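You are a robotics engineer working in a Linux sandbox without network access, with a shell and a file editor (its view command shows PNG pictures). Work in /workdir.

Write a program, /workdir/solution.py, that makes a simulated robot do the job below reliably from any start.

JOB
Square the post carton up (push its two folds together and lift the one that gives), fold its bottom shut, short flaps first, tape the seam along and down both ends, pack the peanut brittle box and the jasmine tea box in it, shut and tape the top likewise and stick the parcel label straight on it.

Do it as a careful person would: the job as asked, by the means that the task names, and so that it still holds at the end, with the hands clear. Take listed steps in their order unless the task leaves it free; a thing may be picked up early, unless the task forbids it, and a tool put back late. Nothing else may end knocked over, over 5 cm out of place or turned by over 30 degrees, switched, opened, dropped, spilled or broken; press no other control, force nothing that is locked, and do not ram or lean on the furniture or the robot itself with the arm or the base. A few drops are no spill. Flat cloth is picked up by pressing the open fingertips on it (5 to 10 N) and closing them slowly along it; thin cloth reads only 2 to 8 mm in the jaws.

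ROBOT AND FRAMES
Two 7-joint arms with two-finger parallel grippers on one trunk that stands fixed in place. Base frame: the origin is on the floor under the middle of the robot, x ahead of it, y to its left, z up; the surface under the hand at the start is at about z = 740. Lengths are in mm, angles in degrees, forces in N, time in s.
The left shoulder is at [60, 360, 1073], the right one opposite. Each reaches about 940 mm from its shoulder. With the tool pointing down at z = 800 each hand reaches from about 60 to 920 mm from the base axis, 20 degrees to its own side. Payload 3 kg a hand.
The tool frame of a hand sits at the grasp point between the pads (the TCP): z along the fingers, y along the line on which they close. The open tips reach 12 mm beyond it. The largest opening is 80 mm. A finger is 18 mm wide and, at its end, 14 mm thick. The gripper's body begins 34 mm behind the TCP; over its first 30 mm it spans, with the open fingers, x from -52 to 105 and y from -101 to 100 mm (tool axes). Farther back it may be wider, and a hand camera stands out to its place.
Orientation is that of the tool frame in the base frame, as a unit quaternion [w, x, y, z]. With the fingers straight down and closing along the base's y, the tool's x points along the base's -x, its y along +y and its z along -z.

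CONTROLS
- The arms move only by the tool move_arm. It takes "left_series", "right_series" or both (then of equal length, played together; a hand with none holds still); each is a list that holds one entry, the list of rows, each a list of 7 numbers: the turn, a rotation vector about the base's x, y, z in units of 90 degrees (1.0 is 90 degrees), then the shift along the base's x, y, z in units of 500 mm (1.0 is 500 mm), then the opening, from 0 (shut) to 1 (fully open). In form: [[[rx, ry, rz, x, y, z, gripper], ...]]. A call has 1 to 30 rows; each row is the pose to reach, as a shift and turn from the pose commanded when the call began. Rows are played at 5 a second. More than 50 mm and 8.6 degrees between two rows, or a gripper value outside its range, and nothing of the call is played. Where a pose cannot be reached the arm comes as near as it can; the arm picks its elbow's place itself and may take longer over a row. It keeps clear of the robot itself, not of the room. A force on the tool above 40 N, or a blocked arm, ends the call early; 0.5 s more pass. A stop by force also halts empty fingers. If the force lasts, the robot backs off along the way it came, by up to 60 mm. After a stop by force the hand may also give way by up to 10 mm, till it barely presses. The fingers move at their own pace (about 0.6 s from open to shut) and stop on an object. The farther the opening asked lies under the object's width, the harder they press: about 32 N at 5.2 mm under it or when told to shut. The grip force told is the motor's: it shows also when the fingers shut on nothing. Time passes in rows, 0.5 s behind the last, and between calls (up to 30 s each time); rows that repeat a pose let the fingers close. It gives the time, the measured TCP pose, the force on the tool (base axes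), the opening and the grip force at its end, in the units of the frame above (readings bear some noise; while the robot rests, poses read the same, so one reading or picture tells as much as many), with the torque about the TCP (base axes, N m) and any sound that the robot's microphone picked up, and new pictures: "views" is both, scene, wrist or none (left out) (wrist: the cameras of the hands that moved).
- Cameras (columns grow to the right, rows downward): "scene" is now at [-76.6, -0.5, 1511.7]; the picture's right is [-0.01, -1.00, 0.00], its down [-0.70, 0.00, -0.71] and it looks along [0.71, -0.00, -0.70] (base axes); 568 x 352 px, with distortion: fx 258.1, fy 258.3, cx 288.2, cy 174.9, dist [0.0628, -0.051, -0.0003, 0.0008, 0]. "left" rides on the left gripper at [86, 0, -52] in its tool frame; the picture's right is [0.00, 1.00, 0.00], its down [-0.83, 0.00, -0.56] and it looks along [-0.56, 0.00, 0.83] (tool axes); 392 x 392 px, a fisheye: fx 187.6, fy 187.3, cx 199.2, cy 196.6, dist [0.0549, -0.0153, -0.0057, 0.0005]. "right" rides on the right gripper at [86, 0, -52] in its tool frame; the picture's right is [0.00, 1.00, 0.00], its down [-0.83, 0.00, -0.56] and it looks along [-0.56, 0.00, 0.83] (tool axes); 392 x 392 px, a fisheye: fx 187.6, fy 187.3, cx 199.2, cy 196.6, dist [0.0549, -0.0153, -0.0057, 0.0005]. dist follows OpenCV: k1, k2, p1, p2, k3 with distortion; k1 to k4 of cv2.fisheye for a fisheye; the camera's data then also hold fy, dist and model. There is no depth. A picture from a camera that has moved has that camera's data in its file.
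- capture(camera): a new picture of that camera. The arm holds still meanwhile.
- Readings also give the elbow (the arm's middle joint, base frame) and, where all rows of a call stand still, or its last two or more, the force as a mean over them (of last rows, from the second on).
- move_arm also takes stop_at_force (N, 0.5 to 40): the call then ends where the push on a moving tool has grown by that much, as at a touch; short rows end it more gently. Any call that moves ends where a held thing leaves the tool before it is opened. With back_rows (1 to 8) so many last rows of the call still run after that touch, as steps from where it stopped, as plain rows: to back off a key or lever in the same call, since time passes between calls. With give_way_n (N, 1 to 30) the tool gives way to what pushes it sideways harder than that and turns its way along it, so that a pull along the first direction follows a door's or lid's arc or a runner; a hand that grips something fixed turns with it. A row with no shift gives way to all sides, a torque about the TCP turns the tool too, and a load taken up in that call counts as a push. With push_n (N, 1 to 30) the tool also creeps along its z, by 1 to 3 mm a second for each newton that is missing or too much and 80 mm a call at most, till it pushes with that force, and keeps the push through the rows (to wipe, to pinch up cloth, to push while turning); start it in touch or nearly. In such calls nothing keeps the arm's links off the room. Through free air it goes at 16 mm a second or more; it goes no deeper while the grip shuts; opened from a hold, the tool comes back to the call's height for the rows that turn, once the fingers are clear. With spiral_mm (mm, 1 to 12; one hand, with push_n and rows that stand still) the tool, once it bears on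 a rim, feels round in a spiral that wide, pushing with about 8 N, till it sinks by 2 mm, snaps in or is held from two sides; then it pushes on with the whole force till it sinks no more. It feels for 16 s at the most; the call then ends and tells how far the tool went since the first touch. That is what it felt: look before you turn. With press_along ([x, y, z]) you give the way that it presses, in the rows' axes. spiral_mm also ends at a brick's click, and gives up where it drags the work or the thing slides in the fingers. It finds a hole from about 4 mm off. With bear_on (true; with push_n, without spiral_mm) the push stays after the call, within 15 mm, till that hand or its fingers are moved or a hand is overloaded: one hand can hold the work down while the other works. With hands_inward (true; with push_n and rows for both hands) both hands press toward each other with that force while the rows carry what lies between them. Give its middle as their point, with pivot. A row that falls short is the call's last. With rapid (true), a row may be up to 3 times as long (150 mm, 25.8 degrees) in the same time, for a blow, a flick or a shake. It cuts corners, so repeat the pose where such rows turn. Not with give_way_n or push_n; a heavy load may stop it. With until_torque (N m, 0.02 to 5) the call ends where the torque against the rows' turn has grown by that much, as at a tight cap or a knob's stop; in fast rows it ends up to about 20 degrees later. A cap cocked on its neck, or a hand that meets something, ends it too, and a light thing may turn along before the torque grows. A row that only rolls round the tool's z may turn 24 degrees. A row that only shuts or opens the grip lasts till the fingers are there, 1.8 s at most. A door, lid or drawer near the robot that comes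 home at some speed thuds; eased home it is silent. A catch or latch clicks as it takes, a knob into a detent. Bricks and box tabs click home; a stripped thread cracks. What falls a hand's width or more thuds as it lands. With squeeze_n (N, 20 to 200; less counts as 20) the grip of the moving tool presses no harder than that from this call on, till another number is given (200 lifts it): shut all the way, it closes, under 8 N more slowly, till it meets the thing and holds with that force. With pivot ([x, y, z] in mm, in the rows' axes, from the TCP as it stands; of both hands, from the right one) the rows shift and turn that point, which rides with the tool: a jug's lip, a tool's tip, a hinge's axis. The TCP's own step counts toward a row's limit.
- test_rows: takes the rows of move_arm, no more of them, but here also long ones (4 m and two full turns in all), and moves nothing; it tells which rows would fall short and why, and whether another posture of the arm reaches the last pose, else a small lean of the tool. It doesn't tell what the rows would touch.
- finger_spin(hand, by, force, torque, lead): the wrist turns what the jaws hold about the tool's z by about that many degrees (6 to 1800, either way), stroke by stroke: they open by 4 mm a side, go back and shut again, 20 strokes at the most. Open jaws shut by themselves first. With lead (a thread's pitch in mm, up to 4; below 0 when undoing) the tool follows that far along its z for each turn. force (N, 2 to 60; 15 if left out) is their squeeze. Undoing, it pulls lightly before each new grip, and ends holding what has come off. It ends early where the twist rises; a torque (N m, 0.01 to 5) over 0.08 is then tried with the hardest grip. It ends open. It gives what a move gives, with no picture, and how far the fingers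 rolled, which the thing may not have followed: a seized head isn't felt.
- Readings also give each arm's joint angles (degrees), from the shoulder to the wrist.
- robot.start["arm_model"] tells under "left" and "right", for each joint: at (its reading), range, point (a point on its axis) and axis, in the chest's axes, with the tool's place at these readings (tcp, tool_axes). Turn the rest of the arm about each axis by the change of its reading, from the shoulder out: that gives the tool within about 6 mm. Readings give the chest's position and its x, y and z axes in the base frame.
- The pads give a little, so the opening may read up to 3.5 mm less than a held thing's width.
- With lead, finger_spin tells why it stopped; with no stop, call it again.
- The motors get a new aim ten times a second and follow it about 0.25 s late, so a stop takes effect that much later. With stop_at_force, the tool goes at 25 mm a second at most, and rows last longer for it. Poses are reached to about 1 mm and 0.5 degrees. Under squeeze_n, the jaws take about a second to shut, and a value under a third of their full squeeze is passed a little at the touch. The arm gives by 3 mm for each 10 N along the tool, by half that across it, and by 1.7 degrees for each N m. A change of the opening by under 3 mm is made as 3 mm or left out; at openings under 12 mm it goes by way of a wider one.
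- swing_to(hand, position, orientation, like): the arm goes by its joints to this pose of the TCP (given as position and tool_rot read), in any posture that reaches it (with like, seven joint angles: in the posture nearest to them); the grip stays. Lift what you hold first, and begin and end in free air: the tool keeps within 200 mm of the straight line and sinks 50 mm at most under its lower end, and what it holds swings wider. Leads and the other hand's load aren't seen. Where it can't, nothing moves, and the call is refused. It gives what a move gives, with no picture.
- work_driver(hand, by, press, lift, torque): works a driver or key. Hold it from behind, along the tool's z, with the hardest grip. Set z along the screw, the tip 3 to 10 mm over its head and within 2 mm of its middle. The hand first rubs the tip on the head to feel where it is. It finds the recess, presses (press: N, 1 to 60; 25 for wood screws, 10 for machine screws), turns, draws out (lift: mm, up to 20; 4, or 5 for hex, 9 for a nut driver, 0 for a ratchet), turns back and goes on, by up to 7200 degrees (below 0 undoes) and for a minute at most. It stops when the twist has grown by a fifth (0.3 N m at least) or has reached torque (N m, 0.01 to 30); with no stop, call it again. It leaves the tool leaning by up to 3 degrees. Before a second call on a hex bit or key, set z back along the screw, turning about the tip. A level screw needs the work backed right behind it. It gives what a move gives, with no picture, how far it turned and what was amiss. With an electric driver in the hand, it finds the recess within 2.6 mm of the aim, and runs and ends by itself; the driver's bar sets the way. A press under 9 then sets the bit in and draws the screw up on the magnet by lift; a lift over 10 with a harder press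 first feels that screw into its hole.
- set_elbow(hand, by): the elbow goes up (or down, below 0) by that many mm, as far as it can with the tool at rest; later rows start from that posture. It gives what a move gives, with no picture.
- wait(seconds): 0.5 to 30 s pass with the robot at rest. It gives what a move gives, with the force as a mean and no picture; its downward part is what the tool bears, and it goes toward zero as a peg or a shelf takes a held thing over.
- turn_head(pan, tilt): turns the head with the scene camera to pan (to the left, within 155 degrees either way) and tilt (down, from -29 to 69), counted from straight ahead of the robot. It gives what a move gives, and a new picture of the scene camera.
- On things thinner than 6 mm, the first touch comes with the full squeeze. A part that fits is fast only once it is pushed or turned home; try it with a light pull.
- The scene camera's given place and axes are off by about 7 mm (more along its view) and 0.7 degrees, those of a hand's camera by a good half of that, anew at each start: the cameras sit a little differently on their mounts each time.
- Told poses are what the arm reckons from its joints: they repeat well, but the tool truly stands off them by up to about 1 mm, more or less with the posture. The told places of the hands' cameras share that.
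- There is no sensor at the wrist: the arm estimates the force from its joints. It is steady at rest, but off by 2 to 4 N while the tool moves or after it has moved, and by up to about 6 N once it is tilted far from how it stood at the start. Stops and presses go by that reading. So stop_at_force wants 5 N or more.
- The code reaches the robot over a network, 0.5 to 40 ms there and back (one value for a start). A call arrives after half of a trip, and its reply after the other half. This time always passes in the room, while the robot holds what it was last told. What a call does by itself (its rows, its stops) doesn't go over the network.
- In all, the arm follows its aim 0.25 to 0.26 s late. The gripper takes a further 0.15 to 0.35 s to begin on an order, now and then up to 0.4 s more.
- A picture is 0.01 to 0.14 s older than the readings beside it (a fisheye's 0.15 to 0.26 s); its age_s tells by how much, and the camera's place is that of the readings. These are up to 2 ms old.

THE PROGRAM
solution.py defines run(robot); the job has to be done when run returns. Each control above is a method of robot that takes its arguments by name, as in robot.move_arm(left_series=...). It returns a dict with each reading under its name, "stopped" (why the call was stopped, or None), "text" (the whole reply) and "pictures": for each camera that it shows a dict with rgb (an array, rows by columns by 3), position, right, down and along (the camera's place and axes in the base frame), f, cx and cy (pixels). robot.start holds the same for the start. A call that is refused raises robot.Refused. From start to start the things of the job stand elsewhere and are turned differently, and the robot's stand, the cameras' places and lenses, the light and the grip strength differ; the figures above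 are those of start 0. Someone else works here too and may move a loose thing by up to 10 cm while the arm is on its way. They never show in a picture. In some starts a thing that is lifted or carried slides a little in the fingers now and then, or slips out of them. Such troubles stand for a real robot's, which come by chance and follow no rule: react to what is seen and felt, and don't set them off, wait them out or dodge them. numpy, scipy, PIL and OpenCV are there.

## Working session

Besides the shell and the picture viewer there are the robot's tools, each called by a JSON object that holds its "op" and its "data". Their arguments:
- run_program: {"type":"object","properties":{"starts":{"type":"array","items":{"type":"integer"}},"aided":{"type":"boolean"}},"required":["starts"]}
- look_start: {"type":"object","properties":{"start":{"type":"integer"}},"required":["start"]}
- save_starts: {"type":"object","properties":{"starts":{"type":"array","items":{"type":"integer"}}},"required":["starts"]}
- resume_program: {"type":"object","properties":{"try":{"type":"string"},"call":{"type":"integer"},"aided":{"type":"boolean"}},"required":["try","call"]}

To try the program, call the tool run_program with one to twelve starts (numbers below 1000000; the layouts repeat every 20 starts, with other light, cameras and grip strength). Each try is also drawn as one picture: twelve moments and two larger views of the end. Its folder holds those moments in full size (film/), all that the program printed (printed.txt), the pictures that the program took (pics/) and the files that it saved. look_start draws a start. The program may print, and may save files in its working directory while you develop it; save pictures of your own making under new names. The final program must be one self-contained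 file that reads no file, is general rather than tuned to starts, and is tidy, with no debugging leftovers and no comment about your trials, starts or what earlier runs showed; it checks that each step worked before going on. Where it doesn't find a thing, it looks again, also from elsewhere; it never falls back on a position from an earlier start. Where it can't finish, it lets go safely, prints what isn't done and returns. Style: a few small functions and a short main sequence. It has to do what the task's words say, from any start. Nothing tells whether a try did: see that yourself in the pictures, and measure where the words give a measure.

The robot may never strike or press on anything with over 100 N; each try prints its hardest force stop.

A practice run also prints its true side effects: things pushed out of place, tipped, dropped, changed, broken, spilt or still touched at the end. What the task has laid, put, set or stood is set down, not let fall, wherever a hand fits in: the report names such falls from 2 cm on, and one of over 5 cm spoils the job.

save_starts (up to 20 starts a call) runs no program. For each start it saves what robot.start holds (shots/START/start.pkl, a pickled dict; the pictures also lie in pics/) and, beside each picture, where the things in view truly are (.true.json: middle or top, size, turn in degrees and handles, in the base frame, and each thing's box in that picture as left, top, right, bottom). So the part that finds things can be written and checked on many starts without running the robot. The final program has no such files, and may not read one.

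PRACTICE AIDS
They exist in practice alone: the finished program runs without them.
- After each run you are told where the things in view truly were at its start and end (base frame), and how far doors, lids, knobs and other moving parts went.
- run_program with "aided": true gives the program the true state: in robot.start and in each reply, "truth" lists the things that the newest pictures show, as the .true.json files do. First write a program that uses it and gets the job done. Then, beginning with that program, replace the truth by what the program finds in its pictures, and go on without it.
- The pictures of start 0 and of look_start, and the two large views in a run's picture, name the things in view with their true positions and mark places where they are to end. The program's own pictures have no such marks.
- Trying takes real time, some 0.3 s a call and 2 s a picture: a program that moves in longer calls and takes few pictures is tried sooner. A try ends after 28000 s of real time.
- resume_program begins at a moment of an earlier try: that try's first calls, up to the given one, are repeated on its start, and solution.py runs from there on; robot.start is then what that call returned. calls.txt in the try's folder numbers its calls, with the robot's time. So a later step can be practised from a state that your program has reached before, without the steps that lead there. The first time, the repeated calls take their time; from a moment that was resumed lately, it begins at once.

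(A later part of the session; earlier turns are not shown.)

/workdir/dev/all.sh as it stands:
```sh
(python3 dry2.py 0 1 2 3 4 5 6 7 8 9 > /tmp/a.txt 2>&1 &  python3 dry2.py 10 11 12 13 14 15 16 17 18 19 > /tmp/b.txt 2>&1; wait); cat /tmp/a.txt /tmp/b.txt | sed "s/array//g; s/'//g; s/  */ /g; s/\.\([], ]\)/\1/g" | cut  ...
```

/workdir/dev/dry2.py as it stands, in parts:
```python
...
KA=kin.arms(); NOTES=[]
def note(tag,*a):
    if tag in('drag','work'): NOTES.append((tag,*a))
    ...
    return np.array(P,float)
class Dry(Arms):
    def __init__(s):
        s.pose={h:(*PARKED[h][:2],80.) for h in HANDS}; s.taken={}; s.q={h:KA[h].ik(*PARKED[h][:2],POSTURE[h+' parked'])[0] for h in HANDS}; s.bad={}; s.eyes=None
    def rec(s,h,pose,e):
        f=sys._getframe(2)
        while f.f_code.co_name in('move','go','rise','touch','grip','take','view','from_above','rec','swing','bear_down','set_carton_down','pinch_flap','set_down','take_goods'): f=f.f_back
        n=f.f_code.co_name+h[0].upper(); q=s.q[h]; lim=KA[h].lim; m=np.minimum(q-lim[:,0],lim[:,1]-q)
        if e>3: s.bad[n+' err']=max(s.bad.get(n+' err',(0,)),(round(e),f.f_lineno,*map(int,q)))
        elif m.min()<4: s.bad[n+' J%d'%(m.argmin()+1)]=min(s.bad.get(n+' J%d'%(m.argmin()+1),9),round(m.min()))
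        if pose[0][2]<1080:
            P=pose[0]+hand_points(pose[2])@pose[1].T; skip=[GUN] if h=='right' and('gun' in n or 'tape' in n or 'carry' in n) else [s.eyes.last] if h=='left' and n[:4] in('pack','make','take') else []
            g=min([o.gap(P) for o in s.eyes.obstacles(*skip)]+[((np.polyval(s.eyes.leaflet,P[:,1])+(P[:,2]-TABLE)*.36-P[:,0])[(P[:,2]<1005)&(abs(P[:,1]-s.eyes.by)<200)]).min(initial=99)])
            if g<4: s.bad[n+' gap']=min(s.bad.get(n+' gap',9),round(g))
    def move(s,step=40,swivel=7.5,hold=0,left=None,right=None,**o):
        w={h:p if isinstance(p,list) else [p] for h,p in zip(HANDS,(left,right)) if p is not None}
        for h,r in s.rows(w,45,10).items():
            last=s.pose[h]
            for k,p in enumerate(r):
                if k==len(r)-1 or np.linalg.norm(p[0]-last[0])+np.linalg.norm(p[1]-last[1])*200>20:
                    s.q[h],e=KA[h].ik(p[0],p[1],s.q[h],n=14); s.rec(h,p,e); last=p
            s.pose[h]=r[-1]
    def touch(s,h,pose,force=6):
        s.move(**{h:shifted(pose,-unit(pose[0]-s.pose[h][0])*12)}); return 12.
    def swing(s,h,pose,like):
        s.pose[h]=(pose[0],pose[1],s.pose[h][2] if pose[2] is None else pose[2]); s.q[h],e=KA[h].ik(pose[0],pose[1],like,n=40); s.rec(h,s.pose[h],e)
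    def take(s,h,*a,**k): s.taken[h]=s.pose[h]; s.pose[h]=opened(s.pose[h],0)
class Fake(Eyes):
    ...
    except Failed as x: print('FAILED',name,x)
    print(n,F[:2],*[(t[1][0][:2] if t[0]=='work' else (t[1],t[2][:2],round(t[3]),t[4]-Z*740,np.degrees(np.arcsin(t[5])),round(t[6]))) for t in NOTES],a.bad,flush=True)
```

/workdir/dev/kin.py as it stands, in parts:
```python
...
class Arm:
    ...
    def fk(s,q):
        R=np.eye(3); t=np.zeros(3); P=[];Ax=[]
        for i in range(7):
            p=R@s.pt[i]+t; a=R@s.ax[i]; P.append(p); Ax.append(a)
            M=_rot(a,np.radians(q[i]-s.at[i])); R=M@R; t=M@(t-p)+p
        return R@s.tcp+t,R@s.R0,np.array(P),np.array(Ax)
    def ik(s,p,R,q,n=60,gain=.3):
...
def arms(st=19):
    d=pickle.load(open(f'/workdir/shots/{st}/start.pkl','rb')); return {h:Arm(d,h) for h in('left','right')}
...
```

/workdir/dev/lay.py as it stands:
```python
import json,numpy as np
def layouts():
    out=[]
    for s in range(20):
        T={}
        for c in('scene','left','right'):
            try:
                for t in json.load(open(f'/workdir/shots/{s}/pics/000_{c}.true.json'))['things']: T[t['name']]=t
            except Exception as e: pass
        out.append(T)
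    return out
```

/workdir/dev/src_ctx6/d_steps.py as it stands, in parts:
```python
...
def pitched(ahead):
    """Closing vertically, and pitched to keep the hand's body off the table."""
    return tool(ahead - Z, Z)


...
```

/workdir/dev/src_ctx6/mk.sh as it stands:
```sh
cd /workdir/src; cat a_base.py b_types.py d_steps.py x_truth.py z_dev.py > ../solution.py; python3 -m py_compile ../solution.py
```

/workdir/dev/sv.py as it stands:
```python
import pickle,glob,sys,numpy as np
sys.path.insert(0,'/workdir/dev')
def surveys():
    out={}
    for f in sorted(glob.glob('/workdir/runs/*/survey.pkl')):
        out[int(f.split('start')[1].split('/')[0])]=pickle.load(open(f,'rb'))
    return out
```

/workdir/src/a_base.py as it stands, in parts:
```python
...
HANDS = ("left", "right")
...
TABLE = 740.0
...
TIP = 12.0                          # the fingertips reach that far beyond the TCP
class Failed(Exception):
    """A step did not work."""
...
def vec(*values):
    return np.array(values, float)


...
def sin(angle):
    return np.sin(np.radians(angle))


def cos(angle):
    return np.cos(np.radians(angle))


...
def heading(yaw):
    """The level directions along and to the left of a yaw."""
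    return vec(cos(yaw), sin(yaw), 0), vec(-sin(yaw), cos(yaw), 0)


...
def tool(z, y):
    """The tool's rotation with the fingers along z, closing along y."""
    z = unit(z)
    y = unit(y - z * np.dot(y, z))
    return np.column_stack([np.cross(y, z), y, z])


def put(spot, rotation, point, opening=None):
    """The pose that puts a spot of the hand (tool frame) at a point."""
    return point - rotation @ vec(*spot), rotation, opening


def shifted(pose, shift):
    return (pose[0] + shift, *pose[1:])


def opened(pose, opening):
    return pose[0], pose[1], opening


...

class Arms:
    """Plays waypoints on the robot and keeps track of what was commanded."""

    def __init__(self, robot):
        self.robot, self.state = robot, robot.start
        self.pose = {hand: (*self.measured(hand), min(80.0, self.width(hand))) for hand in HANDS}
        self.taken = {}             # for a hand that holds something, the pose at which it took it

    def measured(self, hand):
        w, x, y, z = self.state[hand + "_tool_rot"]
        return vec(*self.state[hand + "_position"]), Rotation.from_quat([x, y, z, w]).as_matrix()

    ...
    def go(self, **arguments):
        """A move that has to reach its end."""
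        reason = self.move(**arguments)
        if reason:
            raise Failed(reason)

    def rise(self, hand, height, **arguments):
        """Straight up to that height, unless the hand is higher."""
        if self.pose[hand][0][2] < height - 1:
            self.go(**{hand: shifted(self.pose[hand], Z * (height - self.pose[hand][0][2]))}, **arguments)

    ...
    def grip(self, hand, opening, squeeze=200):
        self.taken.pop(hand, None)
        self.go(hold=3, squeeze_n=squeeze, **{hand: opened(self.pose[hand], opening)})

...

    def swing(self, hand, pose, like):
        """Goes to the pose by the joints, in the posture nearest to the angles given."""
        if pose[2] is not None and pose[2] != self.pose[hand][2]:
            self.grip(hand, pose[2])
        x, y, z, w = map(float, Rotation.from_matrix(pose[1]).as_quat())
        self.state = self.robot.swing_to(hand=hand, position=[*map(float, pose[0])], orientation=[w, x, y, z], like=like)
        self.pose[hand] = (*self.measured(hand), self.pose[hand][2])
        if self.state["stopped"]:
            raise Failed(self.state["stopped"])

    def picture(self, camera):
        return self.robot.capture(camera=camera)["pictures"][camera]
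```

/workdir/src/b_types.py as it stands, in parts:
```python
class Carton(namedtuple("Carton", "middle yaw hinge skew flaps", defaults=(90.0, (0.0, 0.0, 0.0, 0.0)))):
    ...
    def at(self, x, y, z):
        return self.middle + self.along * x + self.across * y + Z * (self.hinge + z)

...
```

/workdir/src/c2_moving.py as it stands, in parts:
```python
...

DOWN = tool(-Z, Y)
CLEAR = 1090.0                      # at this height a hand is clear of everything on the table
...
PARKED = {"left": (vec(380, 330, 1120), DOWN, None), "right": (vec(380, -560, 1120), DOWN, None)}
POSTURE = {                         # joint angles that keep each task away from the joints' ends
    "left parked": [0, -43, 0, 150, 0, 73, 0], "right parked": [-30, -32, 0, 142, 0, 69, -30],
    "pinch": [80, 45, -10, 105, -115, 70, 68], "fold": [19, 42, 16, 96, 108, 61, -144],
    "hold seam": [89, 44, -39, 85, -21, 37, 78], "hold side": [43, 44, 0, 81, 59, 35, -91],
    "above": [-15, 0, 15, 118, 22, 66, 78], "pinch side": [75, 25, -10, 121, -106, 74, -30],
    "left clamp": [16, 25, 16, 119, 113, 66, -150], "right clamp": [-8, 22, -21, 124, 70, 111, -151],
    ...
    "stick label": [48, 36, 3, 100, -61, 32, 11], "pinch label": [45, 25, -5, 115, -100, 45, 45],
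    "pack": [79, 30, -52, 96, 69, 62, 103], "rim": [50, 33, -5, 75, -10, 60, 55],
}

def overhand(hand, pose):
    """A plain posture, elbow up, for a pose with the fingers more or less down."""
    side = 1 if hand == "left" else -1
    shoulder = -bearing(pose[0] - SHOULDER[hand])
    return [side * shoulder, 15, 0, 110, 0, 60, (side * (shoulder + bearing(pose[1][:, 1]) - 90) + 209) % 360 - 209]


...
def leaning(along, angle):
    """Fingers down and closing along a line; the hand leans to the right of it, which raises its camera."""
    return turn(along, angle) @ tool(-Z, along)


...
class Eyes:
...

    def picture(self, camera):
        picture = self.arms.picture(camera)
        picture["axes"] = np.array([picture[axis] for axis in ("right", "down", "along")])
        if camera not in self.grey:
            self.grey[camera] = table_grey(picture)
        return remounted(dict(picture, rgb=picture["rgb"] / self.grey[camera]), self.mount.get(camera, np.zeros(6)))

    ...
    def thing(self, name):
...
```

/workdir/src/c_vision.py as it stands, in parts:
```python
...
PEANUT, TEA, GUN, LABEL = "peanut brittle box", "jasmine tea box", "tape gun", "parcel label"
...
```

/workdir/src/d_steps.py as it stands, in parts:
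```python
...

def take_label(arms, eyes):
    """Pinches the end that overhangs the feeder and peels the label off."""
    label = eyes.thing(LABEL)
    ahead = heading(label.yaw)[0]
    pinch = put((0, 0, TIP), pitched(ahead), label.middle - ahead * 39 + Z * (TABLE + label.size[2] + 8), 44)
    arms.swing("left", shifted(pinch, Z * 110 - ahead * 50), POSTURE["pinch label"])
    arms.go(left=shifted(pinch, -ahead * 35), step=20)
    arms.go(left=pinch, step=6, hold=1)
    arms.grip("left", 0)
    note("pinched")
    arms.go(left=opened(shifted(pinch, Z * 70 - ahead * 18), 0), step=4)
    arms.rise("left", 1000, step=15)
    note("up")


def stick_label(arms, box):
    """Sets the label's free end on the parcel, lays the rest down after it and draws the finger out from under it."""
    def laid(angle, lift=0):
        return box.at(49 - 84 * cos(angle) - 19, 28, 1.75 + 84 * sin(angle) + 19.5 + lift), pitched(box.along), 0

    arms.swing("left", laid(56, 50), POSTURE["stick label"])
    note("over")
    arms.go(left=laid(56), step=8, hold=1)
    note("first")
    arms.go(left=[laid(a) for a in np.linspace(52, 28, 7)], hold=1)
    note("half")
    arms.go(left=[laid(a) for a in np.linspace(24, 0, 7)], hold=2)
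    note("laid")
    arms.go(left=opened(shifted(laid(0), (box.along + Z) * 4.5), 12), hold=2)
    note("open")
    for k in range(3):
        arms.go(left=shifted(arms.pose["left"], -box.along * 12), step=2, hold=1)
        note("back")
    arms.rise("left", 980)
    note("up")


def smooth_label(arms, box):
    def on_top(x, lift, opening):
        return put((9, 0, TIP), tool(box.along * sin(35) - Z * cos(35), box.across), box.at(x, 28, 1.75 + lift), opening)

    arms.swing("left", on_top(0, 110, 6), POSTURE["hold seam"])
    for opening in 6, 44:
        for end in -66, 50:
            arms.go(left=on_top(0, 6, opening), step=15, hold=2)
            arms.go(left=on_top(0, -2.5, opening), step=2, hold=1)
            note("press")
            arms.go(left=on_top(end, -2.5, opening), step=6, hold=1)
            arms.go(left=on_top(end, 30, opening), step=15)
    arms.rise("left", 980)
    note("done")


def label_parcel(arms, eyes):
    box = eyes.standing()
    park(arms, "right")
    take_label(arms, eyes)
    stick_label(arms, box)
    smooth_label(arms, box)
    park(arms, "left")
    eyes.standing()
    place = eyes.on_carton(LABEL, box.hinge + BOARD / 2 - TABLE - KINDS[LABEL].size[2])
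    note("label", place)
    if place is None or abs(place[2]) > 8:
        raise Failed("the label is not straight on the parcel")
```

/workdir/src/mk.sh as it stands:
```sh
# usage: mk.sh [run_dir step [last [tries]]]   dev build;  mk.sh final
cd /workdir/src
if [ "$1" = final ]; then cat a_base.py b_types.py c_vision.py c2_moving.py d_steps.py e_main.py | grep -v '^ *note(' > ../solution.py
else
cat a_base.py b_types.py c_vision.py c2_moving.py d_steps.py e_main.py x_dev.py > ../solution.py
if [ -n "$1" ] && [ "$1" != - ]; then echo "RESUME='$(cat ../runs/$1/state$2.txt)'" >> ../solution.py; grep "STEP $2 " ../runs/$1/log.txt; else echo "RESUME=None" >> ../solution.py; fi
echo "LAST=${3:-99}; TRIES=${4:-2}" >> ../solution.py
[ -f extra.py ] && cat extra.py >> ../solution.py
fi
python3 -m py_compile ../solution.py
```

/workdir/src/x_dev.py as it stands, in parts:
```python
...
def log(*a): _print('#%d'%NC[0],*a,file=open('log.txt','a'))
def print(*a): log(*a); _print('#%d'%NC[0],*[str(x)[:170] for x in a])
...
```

```bash
cd /workdir/dev; cat > sg.py <<'E'
import kin,numpy as np,re,sys,glob
from dry2 import *
def dev(h,q0,q1):
    P=np.array([KA[h].fk(q0+(q1-q0)*t)[0] for t in np.linspace(0,1,21)]); d=P[-1]-P[0]; t=np.clip((P-P[0])@d/(d@d+1e-9),0,1)
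    return round(np.linalg.norm(P-P[0]-np.outer(t,d),axis=1).max()),round(min(P[0,2],P[-1,2])-P[:,2].min())
if __name__=='__main__':
  out=[]
  for f in glob.glob('/workdir/runs/0[67]*/joints.txt'):
    last=None
    for l in open(f):
        m=[np.array(eval(x),float) for x in re.findall(r'[LR] (\[[^\]]*\])',l)]
        if 'swing_to' in l and last:
            k=int(abs(m[1]-last[1]).max()>abs(m[0]-last[0]).max()); out.append(dev(HANDS[k],last[k],m[k]))
        last=m
  o=np.array(out); print(len(o),np.sort(o[:,0])[-12:],np.sort(o[:,1])[-12:])
  place=vec(598,-239,0)-heading(9)[1]*14+heading(9)[1]*190+Z*1010,leaning(-heading(9)[0],28)
  q1,e=KA['left'].ik(*place,POSTURE['pack']); print(q1,e)
  print('refused',dev('left',vec(63,-9,-39,146,-32,14,-146),q1),'from parked',dev('left',vec(*POSTURE['left parked']),q1),'to parked',dev('left',vec(63,-9,-39,146,-32,14,-146),vec(*POSTURE['left parked'])))
E
python3 sg.py; sed -n '/^27[4-9] \|^28[0-3] /p' ../runs/071_start22/joints.txt | cut -c1-90
```

```text
261 [114 115 116 121 128 135 135 140 148 191 192 208] [ 32  35  40  41  42  79  87 102 106 110 146 196]
[ 99.  42. -75. 109.  76.  61.  92.] 5.926899643144345e-13
refused (77, 56) from parked (83, 40) to parked (51, 0)
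274 move_arm L [16, 3, 24, 128, 36, 36, 98] [473, -44, 1010] F[2, -1, -2] w48.6 R [-30, -3
275 swing_to L [85, 25, -53, 109, 58, 48, 96] [571, -64, 1009] F[1, 0, -1] w48.6 R [-30, -
276 move_arm L [73, 52, -42, 71, 62, 53, 114] [597, -251, 975] F[1, 0, -2] w48.6 R [-30, -
278 move_arm L [71, 59, -38, 71, 67, 47, 109] [597, -251, 886] F[0, 0, -2] w48.6 R [-30, -
279 move_arm L [69, 68, -34, 66, 72, 43, 105] [597, -251, 796] F[1, 0, 0] w48.6 R [-30, -3
280 move_arm L [67, 70, -33, 64, 72, 42, 105] [597, -252, 777] F[2, -1, -1] w48.6 R [-30, 
281 move_arm L [68, 70, -33, 65, 72, 42, 105] [597, -251, 777] F[1, 0, 0] w65.8 R [-30, -3
282 move_arm L [82, 24, -51, 110, 57, 46, 96] [570, -62, 1009] F[1, -1, -2] w65.8 R [-30, 
283 swing_to L [1, -43, 2, 150, 2, 73, 3] [380, 330, 1120] F[2, -1, 0] w65.8 R [-30, -32, 
```

```bash
cd /workdir/src; python3 - <<'E'
s=open('a_base.py').read()
old=s[s.index("    def swing(self"):s.index("    def picture(self")]
s=s.replace(old,'''    def swing(self, hand, pose, like):
        """Goes to the pose by the joints, in the posture nearest to the angles given; if need be by way of its parking place."""
        if pose[2] is not None and pose[2] != self.pose[hand][2]:
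            self.grip(hand, pose[2])
        try:
            self.swing_straight(hand, pose, like)
        except self.robot.Refused:
            self.swing_straight(hand, PARKED[hand], POSTURE[hand + " parked"])
            self.swing_straight(hand, pose, like)

    def swing_straight(self, hand, pose, like):
        x, y, z, w = map(float, Rotation.from_matrix(pose[1]).as_quat())
        self.state = self.robot.swing_to(hand=hand, position=[*map(float, pose[0])], orientation=[w, x, y, z], like=like)
        self.pose[hand] = (*self.measured(hand), self.pose[hand][2])
        if self.state["stopped"]:
            raise Failed(self.state["stopped"])

''')
c=open('c2_moving.py').read()
blk=c[c.index("DOWN = tool"):c.index("def overhand(")]
c=c.replace(blk,'')
s=s.replace("class Arms:",blk+"class Arms:")
open('a_base.py','w').write(s); open('c2_moving.py','w').write(c)
d=open('../dev/dry2.py').read()
d=d.replace('''        s.pose[h]=(pose[0],pose[1],s.pose[h][2] if pose[2] is None else pose[2]); s.q[h],e=KA[h].ik(pose[0],pose[1],like,n=40); s.rec(h,s.pose[h],e)
''','''        q0=s.q[h]; s.pose[h]=(pose[0],pose[1],s.pose[h][2] if pose[2] is None else pose[2]); s.q[h],e=KA[h].ik(pose[0],pose[1],like,n=40); s.rec(h,s.pose[h],e)
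        qp=vec(*POSTURE[h+' parked']); D=dev(h,q0,s.q[h]); bad=lambda D:D[0]>190 or D[1]>45
        if bad(D):
            V=np.maximum(dev(h,q0,qp),dev(h,qp,s.q[h])); f=sys._getframe(1); s.bad['sw %s<%s'%(f.f_code.co_name,f.f_back.f_code.co_name)]=(D,tuple(map(int,V))) if bad(V) else 'via'
''').replace("class Dry(Arms):",'''def dev(h,q0,q1):
    P=np.array([KA[h].fk(q0+(q1-q0)*t)[0] for t in np.linspace(0,1,21)]); d=P[-1]-P[0]; t=np.clip((P-P[0])@d/(d@d+1e-9),0,1)
    return round(np.linalg.norm(P-P[0]-np.outer(t,d),axis=1).max()),round(min(P[0,2],P[-1,2])-P[:,2].min())
class Dry(Arms):''').replace("*[(t[1][0][:2] if t[0]=='work' else (t[1],t[2][:2],round(t[3]),t[4]-Z*740,np.degrees(np.arcsin(t[5])),round(t[6]))) for t in NOTES]","*[(t[1][0][:2] if t[0]=='work' else t[1]) for t in NOTES]")
open('../dev/dry2.py','w').write(d)
E
cd ../dev; sh all.sh
```

```text
0 [ 580 -260] [ 595 -240] pea jas {sw view<look: via, sw hold_seam<shut: via, sw hold_side<tape: ((170, 152), (171, 102)), sw pack<<module>: via, sw take_goods<pack: via}
1 [ 550 -300] [ 545 -230] pea {sw hold_seam<shut: ((200, 163), (164, 49)), sw hold_side<tape: ((185, 165), (181, 117)), sw pack<<module>: ((97, 65), (99, 64))}
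2 [ 580 -290] [ 595 -240] {sw hold_seam<shut: via, sw hold_side<tape: ((170, 152), (171, 102)), sw pack<<module>: via}
3 [ 590 -280] [ 595 -240] {sw hold_seam<shut: via, sw hold_side<tape: ((170, 152), (171, 102)), sw pack<<module>: via}
4 [ 480 -200] [ 595 -240] {sw hold_seam<shut: via, sw hold_side<tape: ((170, 152), (171, 102)), sw pack<<module>: via}
5 [ 600 -280] [ 595 -240] {sw hold_seam<shut: via, sw hold_side<tape: ((170, 152), (171, 102)), sw pack<<module>: via, sw stick_label<label_parcel: via}
6 [ 550 -290] [ 595 -240] pea {sw hold_seam<shut: via, sw hold_side<tape: ((170, 152), (171, 102)), sw pack<<module>: via}
7 [ 600 -290] [ 595 -240] {sw hold_seam<shut: via, sw hold_side<tape: ((170, 152), (171, 102)), sw pack<<module>: via, sw stick_label<label_parcel: via}
8 [ 600 -290] [ 595 -240] {sw hold_seam<shut: via, sw hold_side<tape: ((170, 152), (171, 102)), sw pack<<module>: via, sw take_goods<pack: via}
9 [ 570 -280] [ 535 -220] {slideL gap: 0, sw hold_seam<shut: ((201, 164), (163, 56)), sw hold_side<tape: ((189, 168), (184, 122)), tapeR J4: 3, sw pack<<module>: ((100, 69), (101, 68)), overbend_shortR gap: -5}
10 [ 570 -270] [ 595 -240] pea {sw hold_seam<shut: via, sw hold_side<tape: ((170, 152), (171, 102)), packL J7: 0, sw pack<<module>: via}
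11 [ 640 -290] [ 595 -240] {sw hold_seam<shut: via, sw hold_side<tape: ((170, 152), (171, 102)), sw pack<<module>: via}
12 [ 530 -280] [ 595 -240] {sw hold_seam<shut: via, sw hold_side<tape: ((170, 152), (171, 102)), sw pack<<module>: via}
13 [ 600 -310] [ 595 -240] pea {sw hold_seam<shut: via, sw hold_side<tape: ((170, 152), (171, 102)), sw pack<<module>: via}
14 [ 580 -320] [ 595 -240] {sw hold_seam<shut: via, sw hold_side<tape: ((170, 152), (171, 102)), sw pack<<module>: via}
15 [ 590 -300] [ 595 -240] pea {sw hold_seam<shut: via, sw hold_side<tape: ((170, 152), (171, 102)), sw pack<<module>: via}
16 [ 610 -290] [ 595 -240] pea {sw hold_seam<shut: via, sw hold_side<tape: ((170, 152), (171, 102)), sw pack<<module>: via}
17 [ 580 -310] [ 595 -240] pea jas {make_roomL J7: 1, sw hold_seam<shut: via, sw hold_side<tape: ((170, 152), (171, 102)), sw pack<<module>: via}
18 [ 640 -220] [ 595 -240] pea jas {make_roomL err: (8, 478, 14, 9, 10, 160, -26, 5, 119), sw view<look: ((79, 63), (80, 48)), sw hold_seam<shut: via, sw hold_side<tape: ((170, 152), (171, 102)), sw pack<<module>: via}
19 [ 600 -290] [ 595 -240] pea {make_roomL gap: 2, sw hold_seam<shut: via, sw hold_side<tape: ((170, 152), (171, 102)), sw pack<<module>: via}
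```

```bash
cd /workdir/src; sed -i 's/"pack": \[79, 30, -52, 96, 69, 62, 103\]/"pack": [65, 15, -35, 112, 45, 50, 100]/' a_base.py; grep -c '"pack": \[65' a_base.py; sh mk.sh 071_start22 10
```

```text
1
#286 STEP 10 pack the jasmine tea box
```

{"op": "resume_program", "data": {"try": "071_start22", "call": 286, "aided": true}}

```text
start 22: the program ran to its end; ended at 1021 s after 216 calls; force stops 0; side effects: none; picture: runs/072_start22/film.png
truly, at the start (base frame, mm): post carton middle [592.0, -225.0, 742.0], turned -90.0 degrees; peanut brittle box middle [471.0, -29.0, 758.0], turned 86.0 degrees; post carton inside top [547.0, -225.0, 818.0], turned -90.0 degrees; jasmine tea box middle [509.0, 124.0, 760.0], turned -20.0 degrees; parcel label middle [667.0, 30.0, 815.0], turned -90.0 degrees; post carton back bottom flap middle [503.0, -375.0, 751.0], turned to 0.0 degrees (shut 90.0, open 0.0); label feeder middle [693.0, 30.0, 777.0], turned -90.0 degrees; post carton back wall middle [592.0, -375.0, 751.0], turned to 178.0 degrees (shut 90.0, open 0.0); post carton front bottom flap middle [503.0, -225.0, 742.0], turned to 0.0 degrees (shut 90.0, open 0.0); post carton left bottom flap middle [507.0, -190.0, 748.0], turned to 0.0 degrees (shut 90.0, open 0.0); post carton back top flap middle [681.0, -375.0, 751.0], turned to 0.0 degrees (shut 90.0, open 0.0); post carton left wall middle [592.0, -190.0, 748.0], turned to 2.0 degrees (shut 90.0, open 0.0); red tape gun middle [601.0, -636.0, 769.0], turned 10.0 degrees; post carton front top flap middle [681.0, -225.0, 742.0], turned to 0.0 degrees (shut 90.0, open 0.0); post carton left top flap middle [677.0, -190.0, 748.0], turned to 0.0 degrees (shut 90.0, open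 0.0)
truly, at the end (base frame, mm): post carton middle [580.0, -311.0, 792.0], turned -174.0 degrees; post carton inside top [572.0, -234.0, 748.0], turned -174.0 degrees; parcel label middle [559.0, -207.0, 845.0], turned -84.0 degrees; red tape gun middle [603.0, -636.0, 769.0], turned 10.0 degrees; post carton right top flap middle [499.0, -242.0, 839.0], turned to 89.8 degrees (shut 90.0, open 0.0); post carton front top flap middle [576.0, -273.0, 843.0], turned to 90.2 degrees (shut 90.0, open 0.0)
truly, parts that move: post carton back bottom flap turns from 90 (shut) to 0 (open) degrees: 0 at the start, -2.1 to 90.3 on the way, 90 at the end; post carton back wall turns from 90 (shut) to 0 (open) degrees: 178 at the start, 47.2 to 178 on the way, 90.2 at the end; post carton front bottom flap turns from 90 (shut) to 0 (open) degrees: 0 at the start, -1.5 to 90.3 on the way, 90 at the end; post carton left bottom flap turns from 90 (shut) to 0 (open) degrees: 0 at the start, 0 to 119.3 on the way, 89.7 at the end; post carton back top flap turns from 90 (shut) to 0 (open) degrees: 0 at the start, -61.7 to 90.3 on the way, 90.2 at the end; post carton left wall turns from 90 (shut) to 0 (open) degrees: 2 at the start, 2 to 132.8 on the way, 89.8 at the end; post carton front top flap turns from 90 (shut) to 0 (open) degrees: 0 at the start, -61.4 to 90.3 on the way, 90.2 at the end; post carton left top flap turns from 90 (shut) to 0 (open) degrees: 0 at the start, 0 to 121.6 on the way, 89.8 at the end
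#502 DONE
```

```bash
cd /workdir/runs/072_start22; sed 's/  */ /g' log.txt | cut -c1-170 | tail -42; ls pics | grep png | tail -24 | tr '\n' ' '; cat ../../dev/mont.py
```

```text
#314 see green fish [ 606.5 -233.3 96.2] 0.71 [ 598. -236. -81.]
#314 STEP 11 raise its flaps
#316 see card fish [ 597.4 -238.2 9.1 90.4 -29.4 -30.7 0.1 0.1] 0.94 [[598.0, -239.0, -171.0], -30, -30, 0, 0]
#329 see card fish [ 597.1 -238.5 9.4 90. -10.2 -9.1 0.1 -0.1] 0.97 [[598.0, -239.0, -171.0], -10, -9, 0, 0]
#329 STEP 12 shut and tape the top
#331 see card fish [ 597.2 -238.5 9.3 90. -10.1 -8.9 0.1 -0.1] 0.98 [[598.0, -239.0, -171.0], -10, -9, 0, 0]
#339 see card fish [ 595.9 -237.7 9.1 90.2 -10.2 -9.2 47.6 -0.2] 1.00 [[597.0, -238.0, -171.0], -10, -9, 0, 48]
#347 see card fish [ 596.3 -237.6 9.1 90.1 -10.1 -9.1 48.1 47.2] 1.00 [[598.0, -238.0, -171.0], -10, -9, 47, 48]
#355 see card fish [ 597. -237.5 9.2 90. -10.4 -8.8 65.6 47.3] 1.00 [[598.0, -238.0, -171.0], -10, -9, 47, 64]
#363 see card fish [ 596.6 -237.6 9.1 90.2 -10.2 -9. 64.6 64. ] 1.00 [[598.0, -238.0, -171.0], -10, -9, 65, 64]
#375 see card fish [ 596.6 -235.2 8.1 90.1 42.5 -8.5 83.4 81.7] 1.00 [[598.0, -236.0, -172.0], 44, -9, 86, 86]
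#382 see card fish [ 596.3 -234.2 8.1 90. 42.2 43. 81.9 80.9] 1.00 [[597.0, -235.0, -172.0], 43, 44, 86, 86]
#390 see card fish [ 596.1 -234.2 7.9 90.1 89.6 90. 88.8 88. ] 0.97 [[597.0, -235.0, -172.0], 90, 90, 90, 90]
#394 see gun fish [ 602.5 -636.1 9.6] 0.87 
#399 gun (array([-41.8, 17.4, -0.2]), 0) 21.9
#418 gun (array([-42.6, 15.6, -0.2]), 90) 22.4
#430 see card fish [ 595.8 -233.9 7.9 90.2 90. 90. 88.4 86.3] 0.85 [[597.0, -234.0, -172.0], 90, 90, 90, 90]
#434 taped 1.0 1.0
#434 STEP 13 stick the label on
#437 see card fish [ 595.7 -233.5 7.8 90.1 90. 90. 86.1 84.7] 0.85 [[597.0, -234.0, -172.0], 90, 90, 90, 90]
#442 see white fish [667.4 29.2 0.2] 1.00 [667. 30. -90.]
#448 pinched [619.9 29. 831.5] [[672.0, 30.0, 828.0], -90.0, 0, [815.0, 841.0], [76.0, 114.0, 0.0]] [3.5, 0.0, 13.9] 0.6
#451 up [ 601.9 28.9 1000. ] [[634.0, 30.0, 957.0], -89.0, 55, [911.0, 1002.0], [76.0, 114.0, 0.0]] [1.8, -0.1, 1.3] 0.3
#453 over [ 575.3 -208.4 983.6] [[609.0, -204.0, 941.0], -82.0, 53, [897.0, 986.0], [76.0, 114.0, 0.0]] [1.1, -0.2, -1.0] 0.3
#455 first [ 575.1 -208.1 933.6] [[607.0, -203.0, 890.0], -82.0, 55, [845.0, 936.0], [76.0, 114.0, 0.0]] [1.4, -1.4, 0.2] 0.3
#457 half [ 548.1 -211.8 903.4] [[593.0, -205.0, 875.0], -82.0, 32, [844.0, 905.0], [76.0, 114.0, 0.0]] [2.0, 0.8, 0.3] 0.3
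#459 laid [ 538.4 -213.1 864. ] [[588.0, -206.0, 858.0], -82.0, 1, [844.0, 871.0], [76.0, 114.0, 0.0]] [-0.4, 2.0, 11.4] 0.3
#461 open [ 542.8 -212.5 868.5] [[591.0, -205.0, 855.0], -82.0, 0, [845.0, 866.0], [76.0, 114.0, 0.0]] [2.8, -1.3, 1.1] 12.3
#463 back [ 531. -214.1 868.5] [[589.0, -206.0, 851.0], -82.0, 0, [845.0, 858.0], [76.0, 114.0, 0.0]] [3.5, -1.1, 0.7] 12.5
#465 back [ 519.1 -215.8 868.5] [[588.0, -206.0, 845.0], -82.0, 0, [845.0, 846.0], [76.0, 114.0, 0.0]] [1.9, -0.4, -0.3] 12.5
#467 back [ 507.2 -217.4 868.5] [[588.0, -206.0, 845.0], -82.0, 0, [845.0, 846.0], [76.0, 114.0, 0.0]] [1.7, -1.1, -0.2] 12.5
#469 up [ 507.2 -217.4 980. ] [[588.0, -206.0, 845.0], -82.0, 0, [845.0, 846.0], [76.0, 114.0, 0.0]] [1.7, 1.0, -2.1] 12.5
#474 press [ 592.4 -205.7 857. ] [[588.0, -206.0, 845.0], -82.0, 0, [845.0, 846.0], [76.0, 114.0, 0.0]] [2.9, 0.9, 8.6] 6.9
#479 press [ 592.4 -205.7 857. ] [[526.0, -214.0, 845.0], -80.0, 0, [845.0, 846.0], [76.0, 114.0, 0.0]] [1.3, 1.5, 1.4] 6.7
#484 press [ 592.4 -205.7 857. ] [[573.0, -205.0, 845.0], -83.0, 0, [845.0, 846.0], [76.0, 114.0, 0.0]] [5.1, -0.3, 6.0] 43.8
#489 press [ 592.4 -205.7 857. ] [[511.0, -214.0, 845.0], -83.0, 0, [845.0, 845.0], [76.0, 114.0, 0.0]] [2.0, -1.4, 4.0] 43.8
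#493 done [ 641.9 -198.9 980. ] [[559.0, -207.0, 845.0], -84.0, 0, [845.0, 845.0], [76.0, 114.0, 0.0]] [4.0, -0.7, 0.1] 43.7
#498 see card fish [ 571.1 -233.9 6. 90.2 89.6 90. 84.7 83.3] 0.83 [[572.0, -234.0, -174.0], 90, 90, 90, 90]
#500 see white fish [ 558.9 -205.6 6.6] 0.91 [ 559. -207. -84.]
#500 label (np.float64(-9.180839616593875), np.float64(29.461873357354083), np.float64(0.6518753952989194))
#500 STEP 14 put the gun back
#502 DONE
473_right.png 486_right.png 487_right.png 490_right.png 493_right.png 498_left.png 504_left.png 507_left.png 509_left.png 511_left.png 513_left.png 515_left.png 517_left.png 519_left.png 522_left.png 524_left.png 526_left.png 531_left.png 536_left.png 541_left.png 546_left.png 550_left.png 555_right.png 557_right.png import sys
from PIL import Image
# mont.py out cols scale rot files...
out,cols,sc,rot=sys.argv[1],int(sys.argv[2]),float(sys.argv[3]),int(sys.argv[4]); fs=sys.argv[5:]
ims=[Image.open(f).convert('RGB') for f in fs]
ims=[(i.rotate(rot) if i.width==i.height else i) for i in ims]
ims=[i.resize((int(i.width*sc),int(i.height*sc)),Image.LANCZOS) for i in ims]
w=max(i.width for i in ims);h=max(i.height for i in ims)
M=Image.new('RGB',(w*cols,h*((len(ims)+cols-1)//cols)))
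for k,i in enumerate(ims): M.paste(i,((k%cols)*w,(k//cols)*h))
M.save(out)
```

View /workdir/runs/072_start22/film.png

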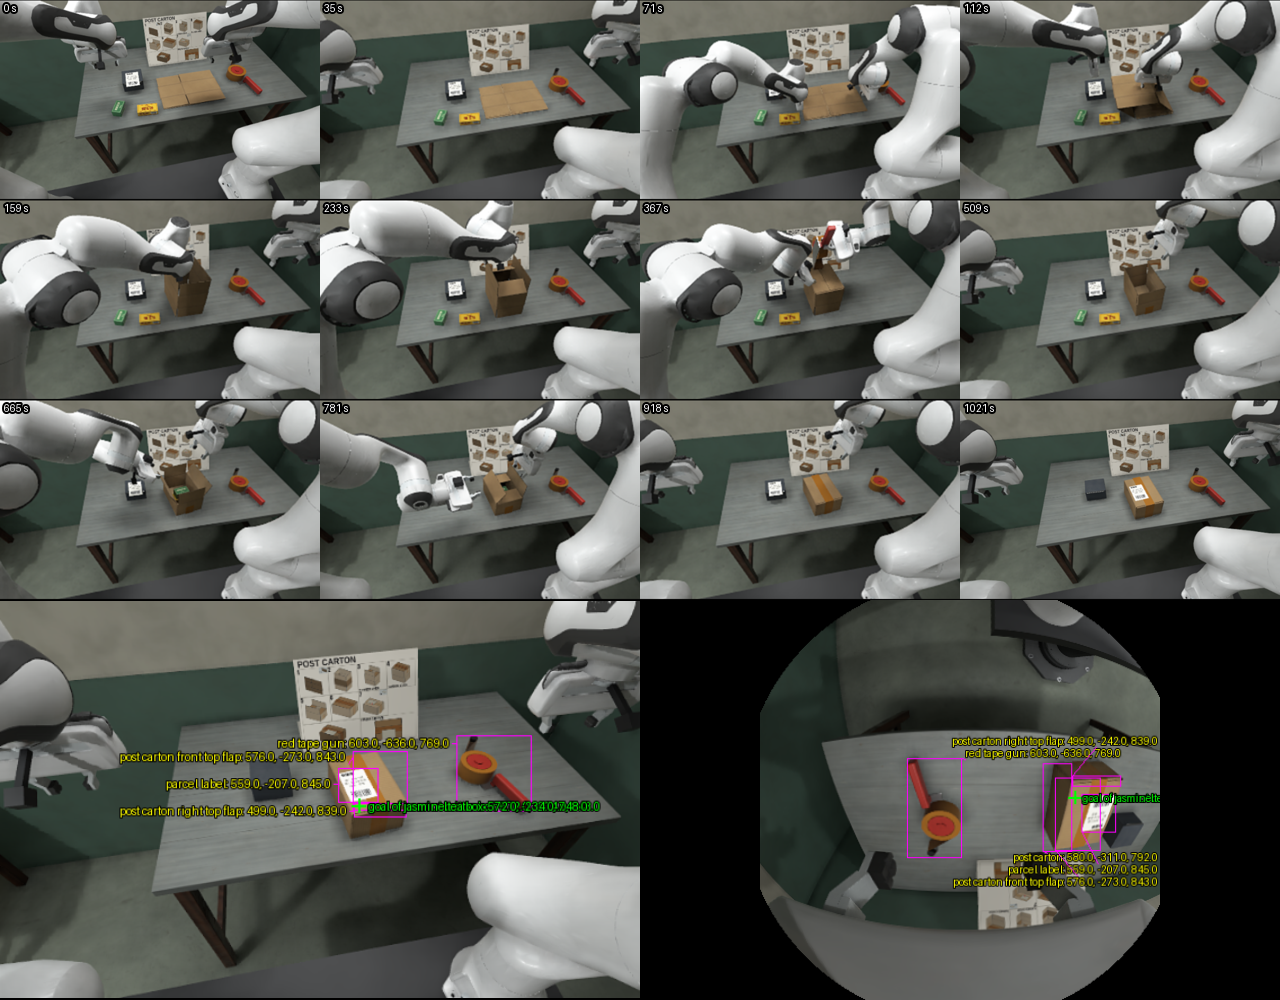

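```bash
cd /workdir/src; python3 - <<'E'
s=open('d_steps.py').read()
old=s[s.index("def take_label("):s.index("def label_parcel(")]
s=s.replace(old,'''def take_label(arms, eyes):
    """Pinches the end that overhangs the feeder and peels the label off."""
    label = eyes.thing(LABEL)
    ahead = heading(label.yaw)[0]
    pinch = put((0, 0, TIP), pitched(ahead), label.middle - ahead * 39 + Z * (TABLE + label.size[2] + 8), 44)
    arms.swing("left", shifted(pinch, Z * 110 - ahead * 50), POSTURE["pinch label"])
    arms.go(left=shifted(pinch, -ahead * 35), step=20)
    arms.go(left=pinch, step=6, hold=1)
    arms.grip("left", 0)
    note("pinched")
    arms.go(left=opened(shifted(pinch, Z * 70 - ahead * 18), 0), step=4)
    arms.rise("left", 1000, step=15)
    note("up")


def stick_label(arms, box):
    """Sets the label's free end on the parcel, lays the rest down after it and draws the finger out from under it."""
    def laid(angle, lift=0):
        return box.at(39 - 84 * cos(angle), 28, 21.25 + 84 * sin(angle) + lift), pitched(box.along), 0

    arms.swing("left", laid(56, 50), POSTURE["stick label"])
    arms.go(left=laid(56), step=8, hold=1)
    note("first")
    arms.go(left=[laid(a) for a in np.linspace(52, 0, 14)], hold=2)
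    arms.go(left=opened(shifted(laid(0), (box.along + Z) * 4.5), 12), hold=2)
    arms.go(left=shifted(arms.pose["left"], -box.along * 40), step=2, hold=1)
    arms.rise("left", 980)
    note("up")


def press_label(arms, box):
    """Presses the label down spot by spot; rubbing would drag the parcel."""
    def dab(x, opening):
        rotation = tool(box.along * sin(35) - Z * cos(35), box.across)
        return [put((9, 0, TIP), rotation, box.at(x, 28, lift), opening) for lift in (6, -1, -1, -1, 6)]

    arms.swing("left", shifted(dab(0, 6)[0], Z * 100), POSTURE["hold seam"])
    for opening, xs in (6, range(50, -51, -10)), (44, range(-50, 51, 10)):
        arms.go(left=dab(xs[0], opening)[0], step=15, hold=3)
        arms.go(left=[pose for x in xs for pose in dab(x, opening)], step=12)
    arms.rise("left", 980)
    note("done")


''').replace("    smooth_label(arms, box)","    press_label(arms, box)")
open('d_steps.py','w').write(s)
E
sh mk.sh
cat > ../dev/rep.sh <<'E'
cd /workdir/runs; for d in $1_*; do echo "== $d: $(grep -c . $d/calls.txt) calls"; grep -h "Backing\|NOT DONE\| DONE\| gun (\| goods (\| label (\|drag\|taped" $d/log.txt | sed 's/np.float64//g; s/array//g; s/  */ /g; s/\(\.[0-9]\)[0-9]*/\1/g' | cut -c1-150 | tr '\n' ';'; echo; done
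E
```

```text
(no output)
```

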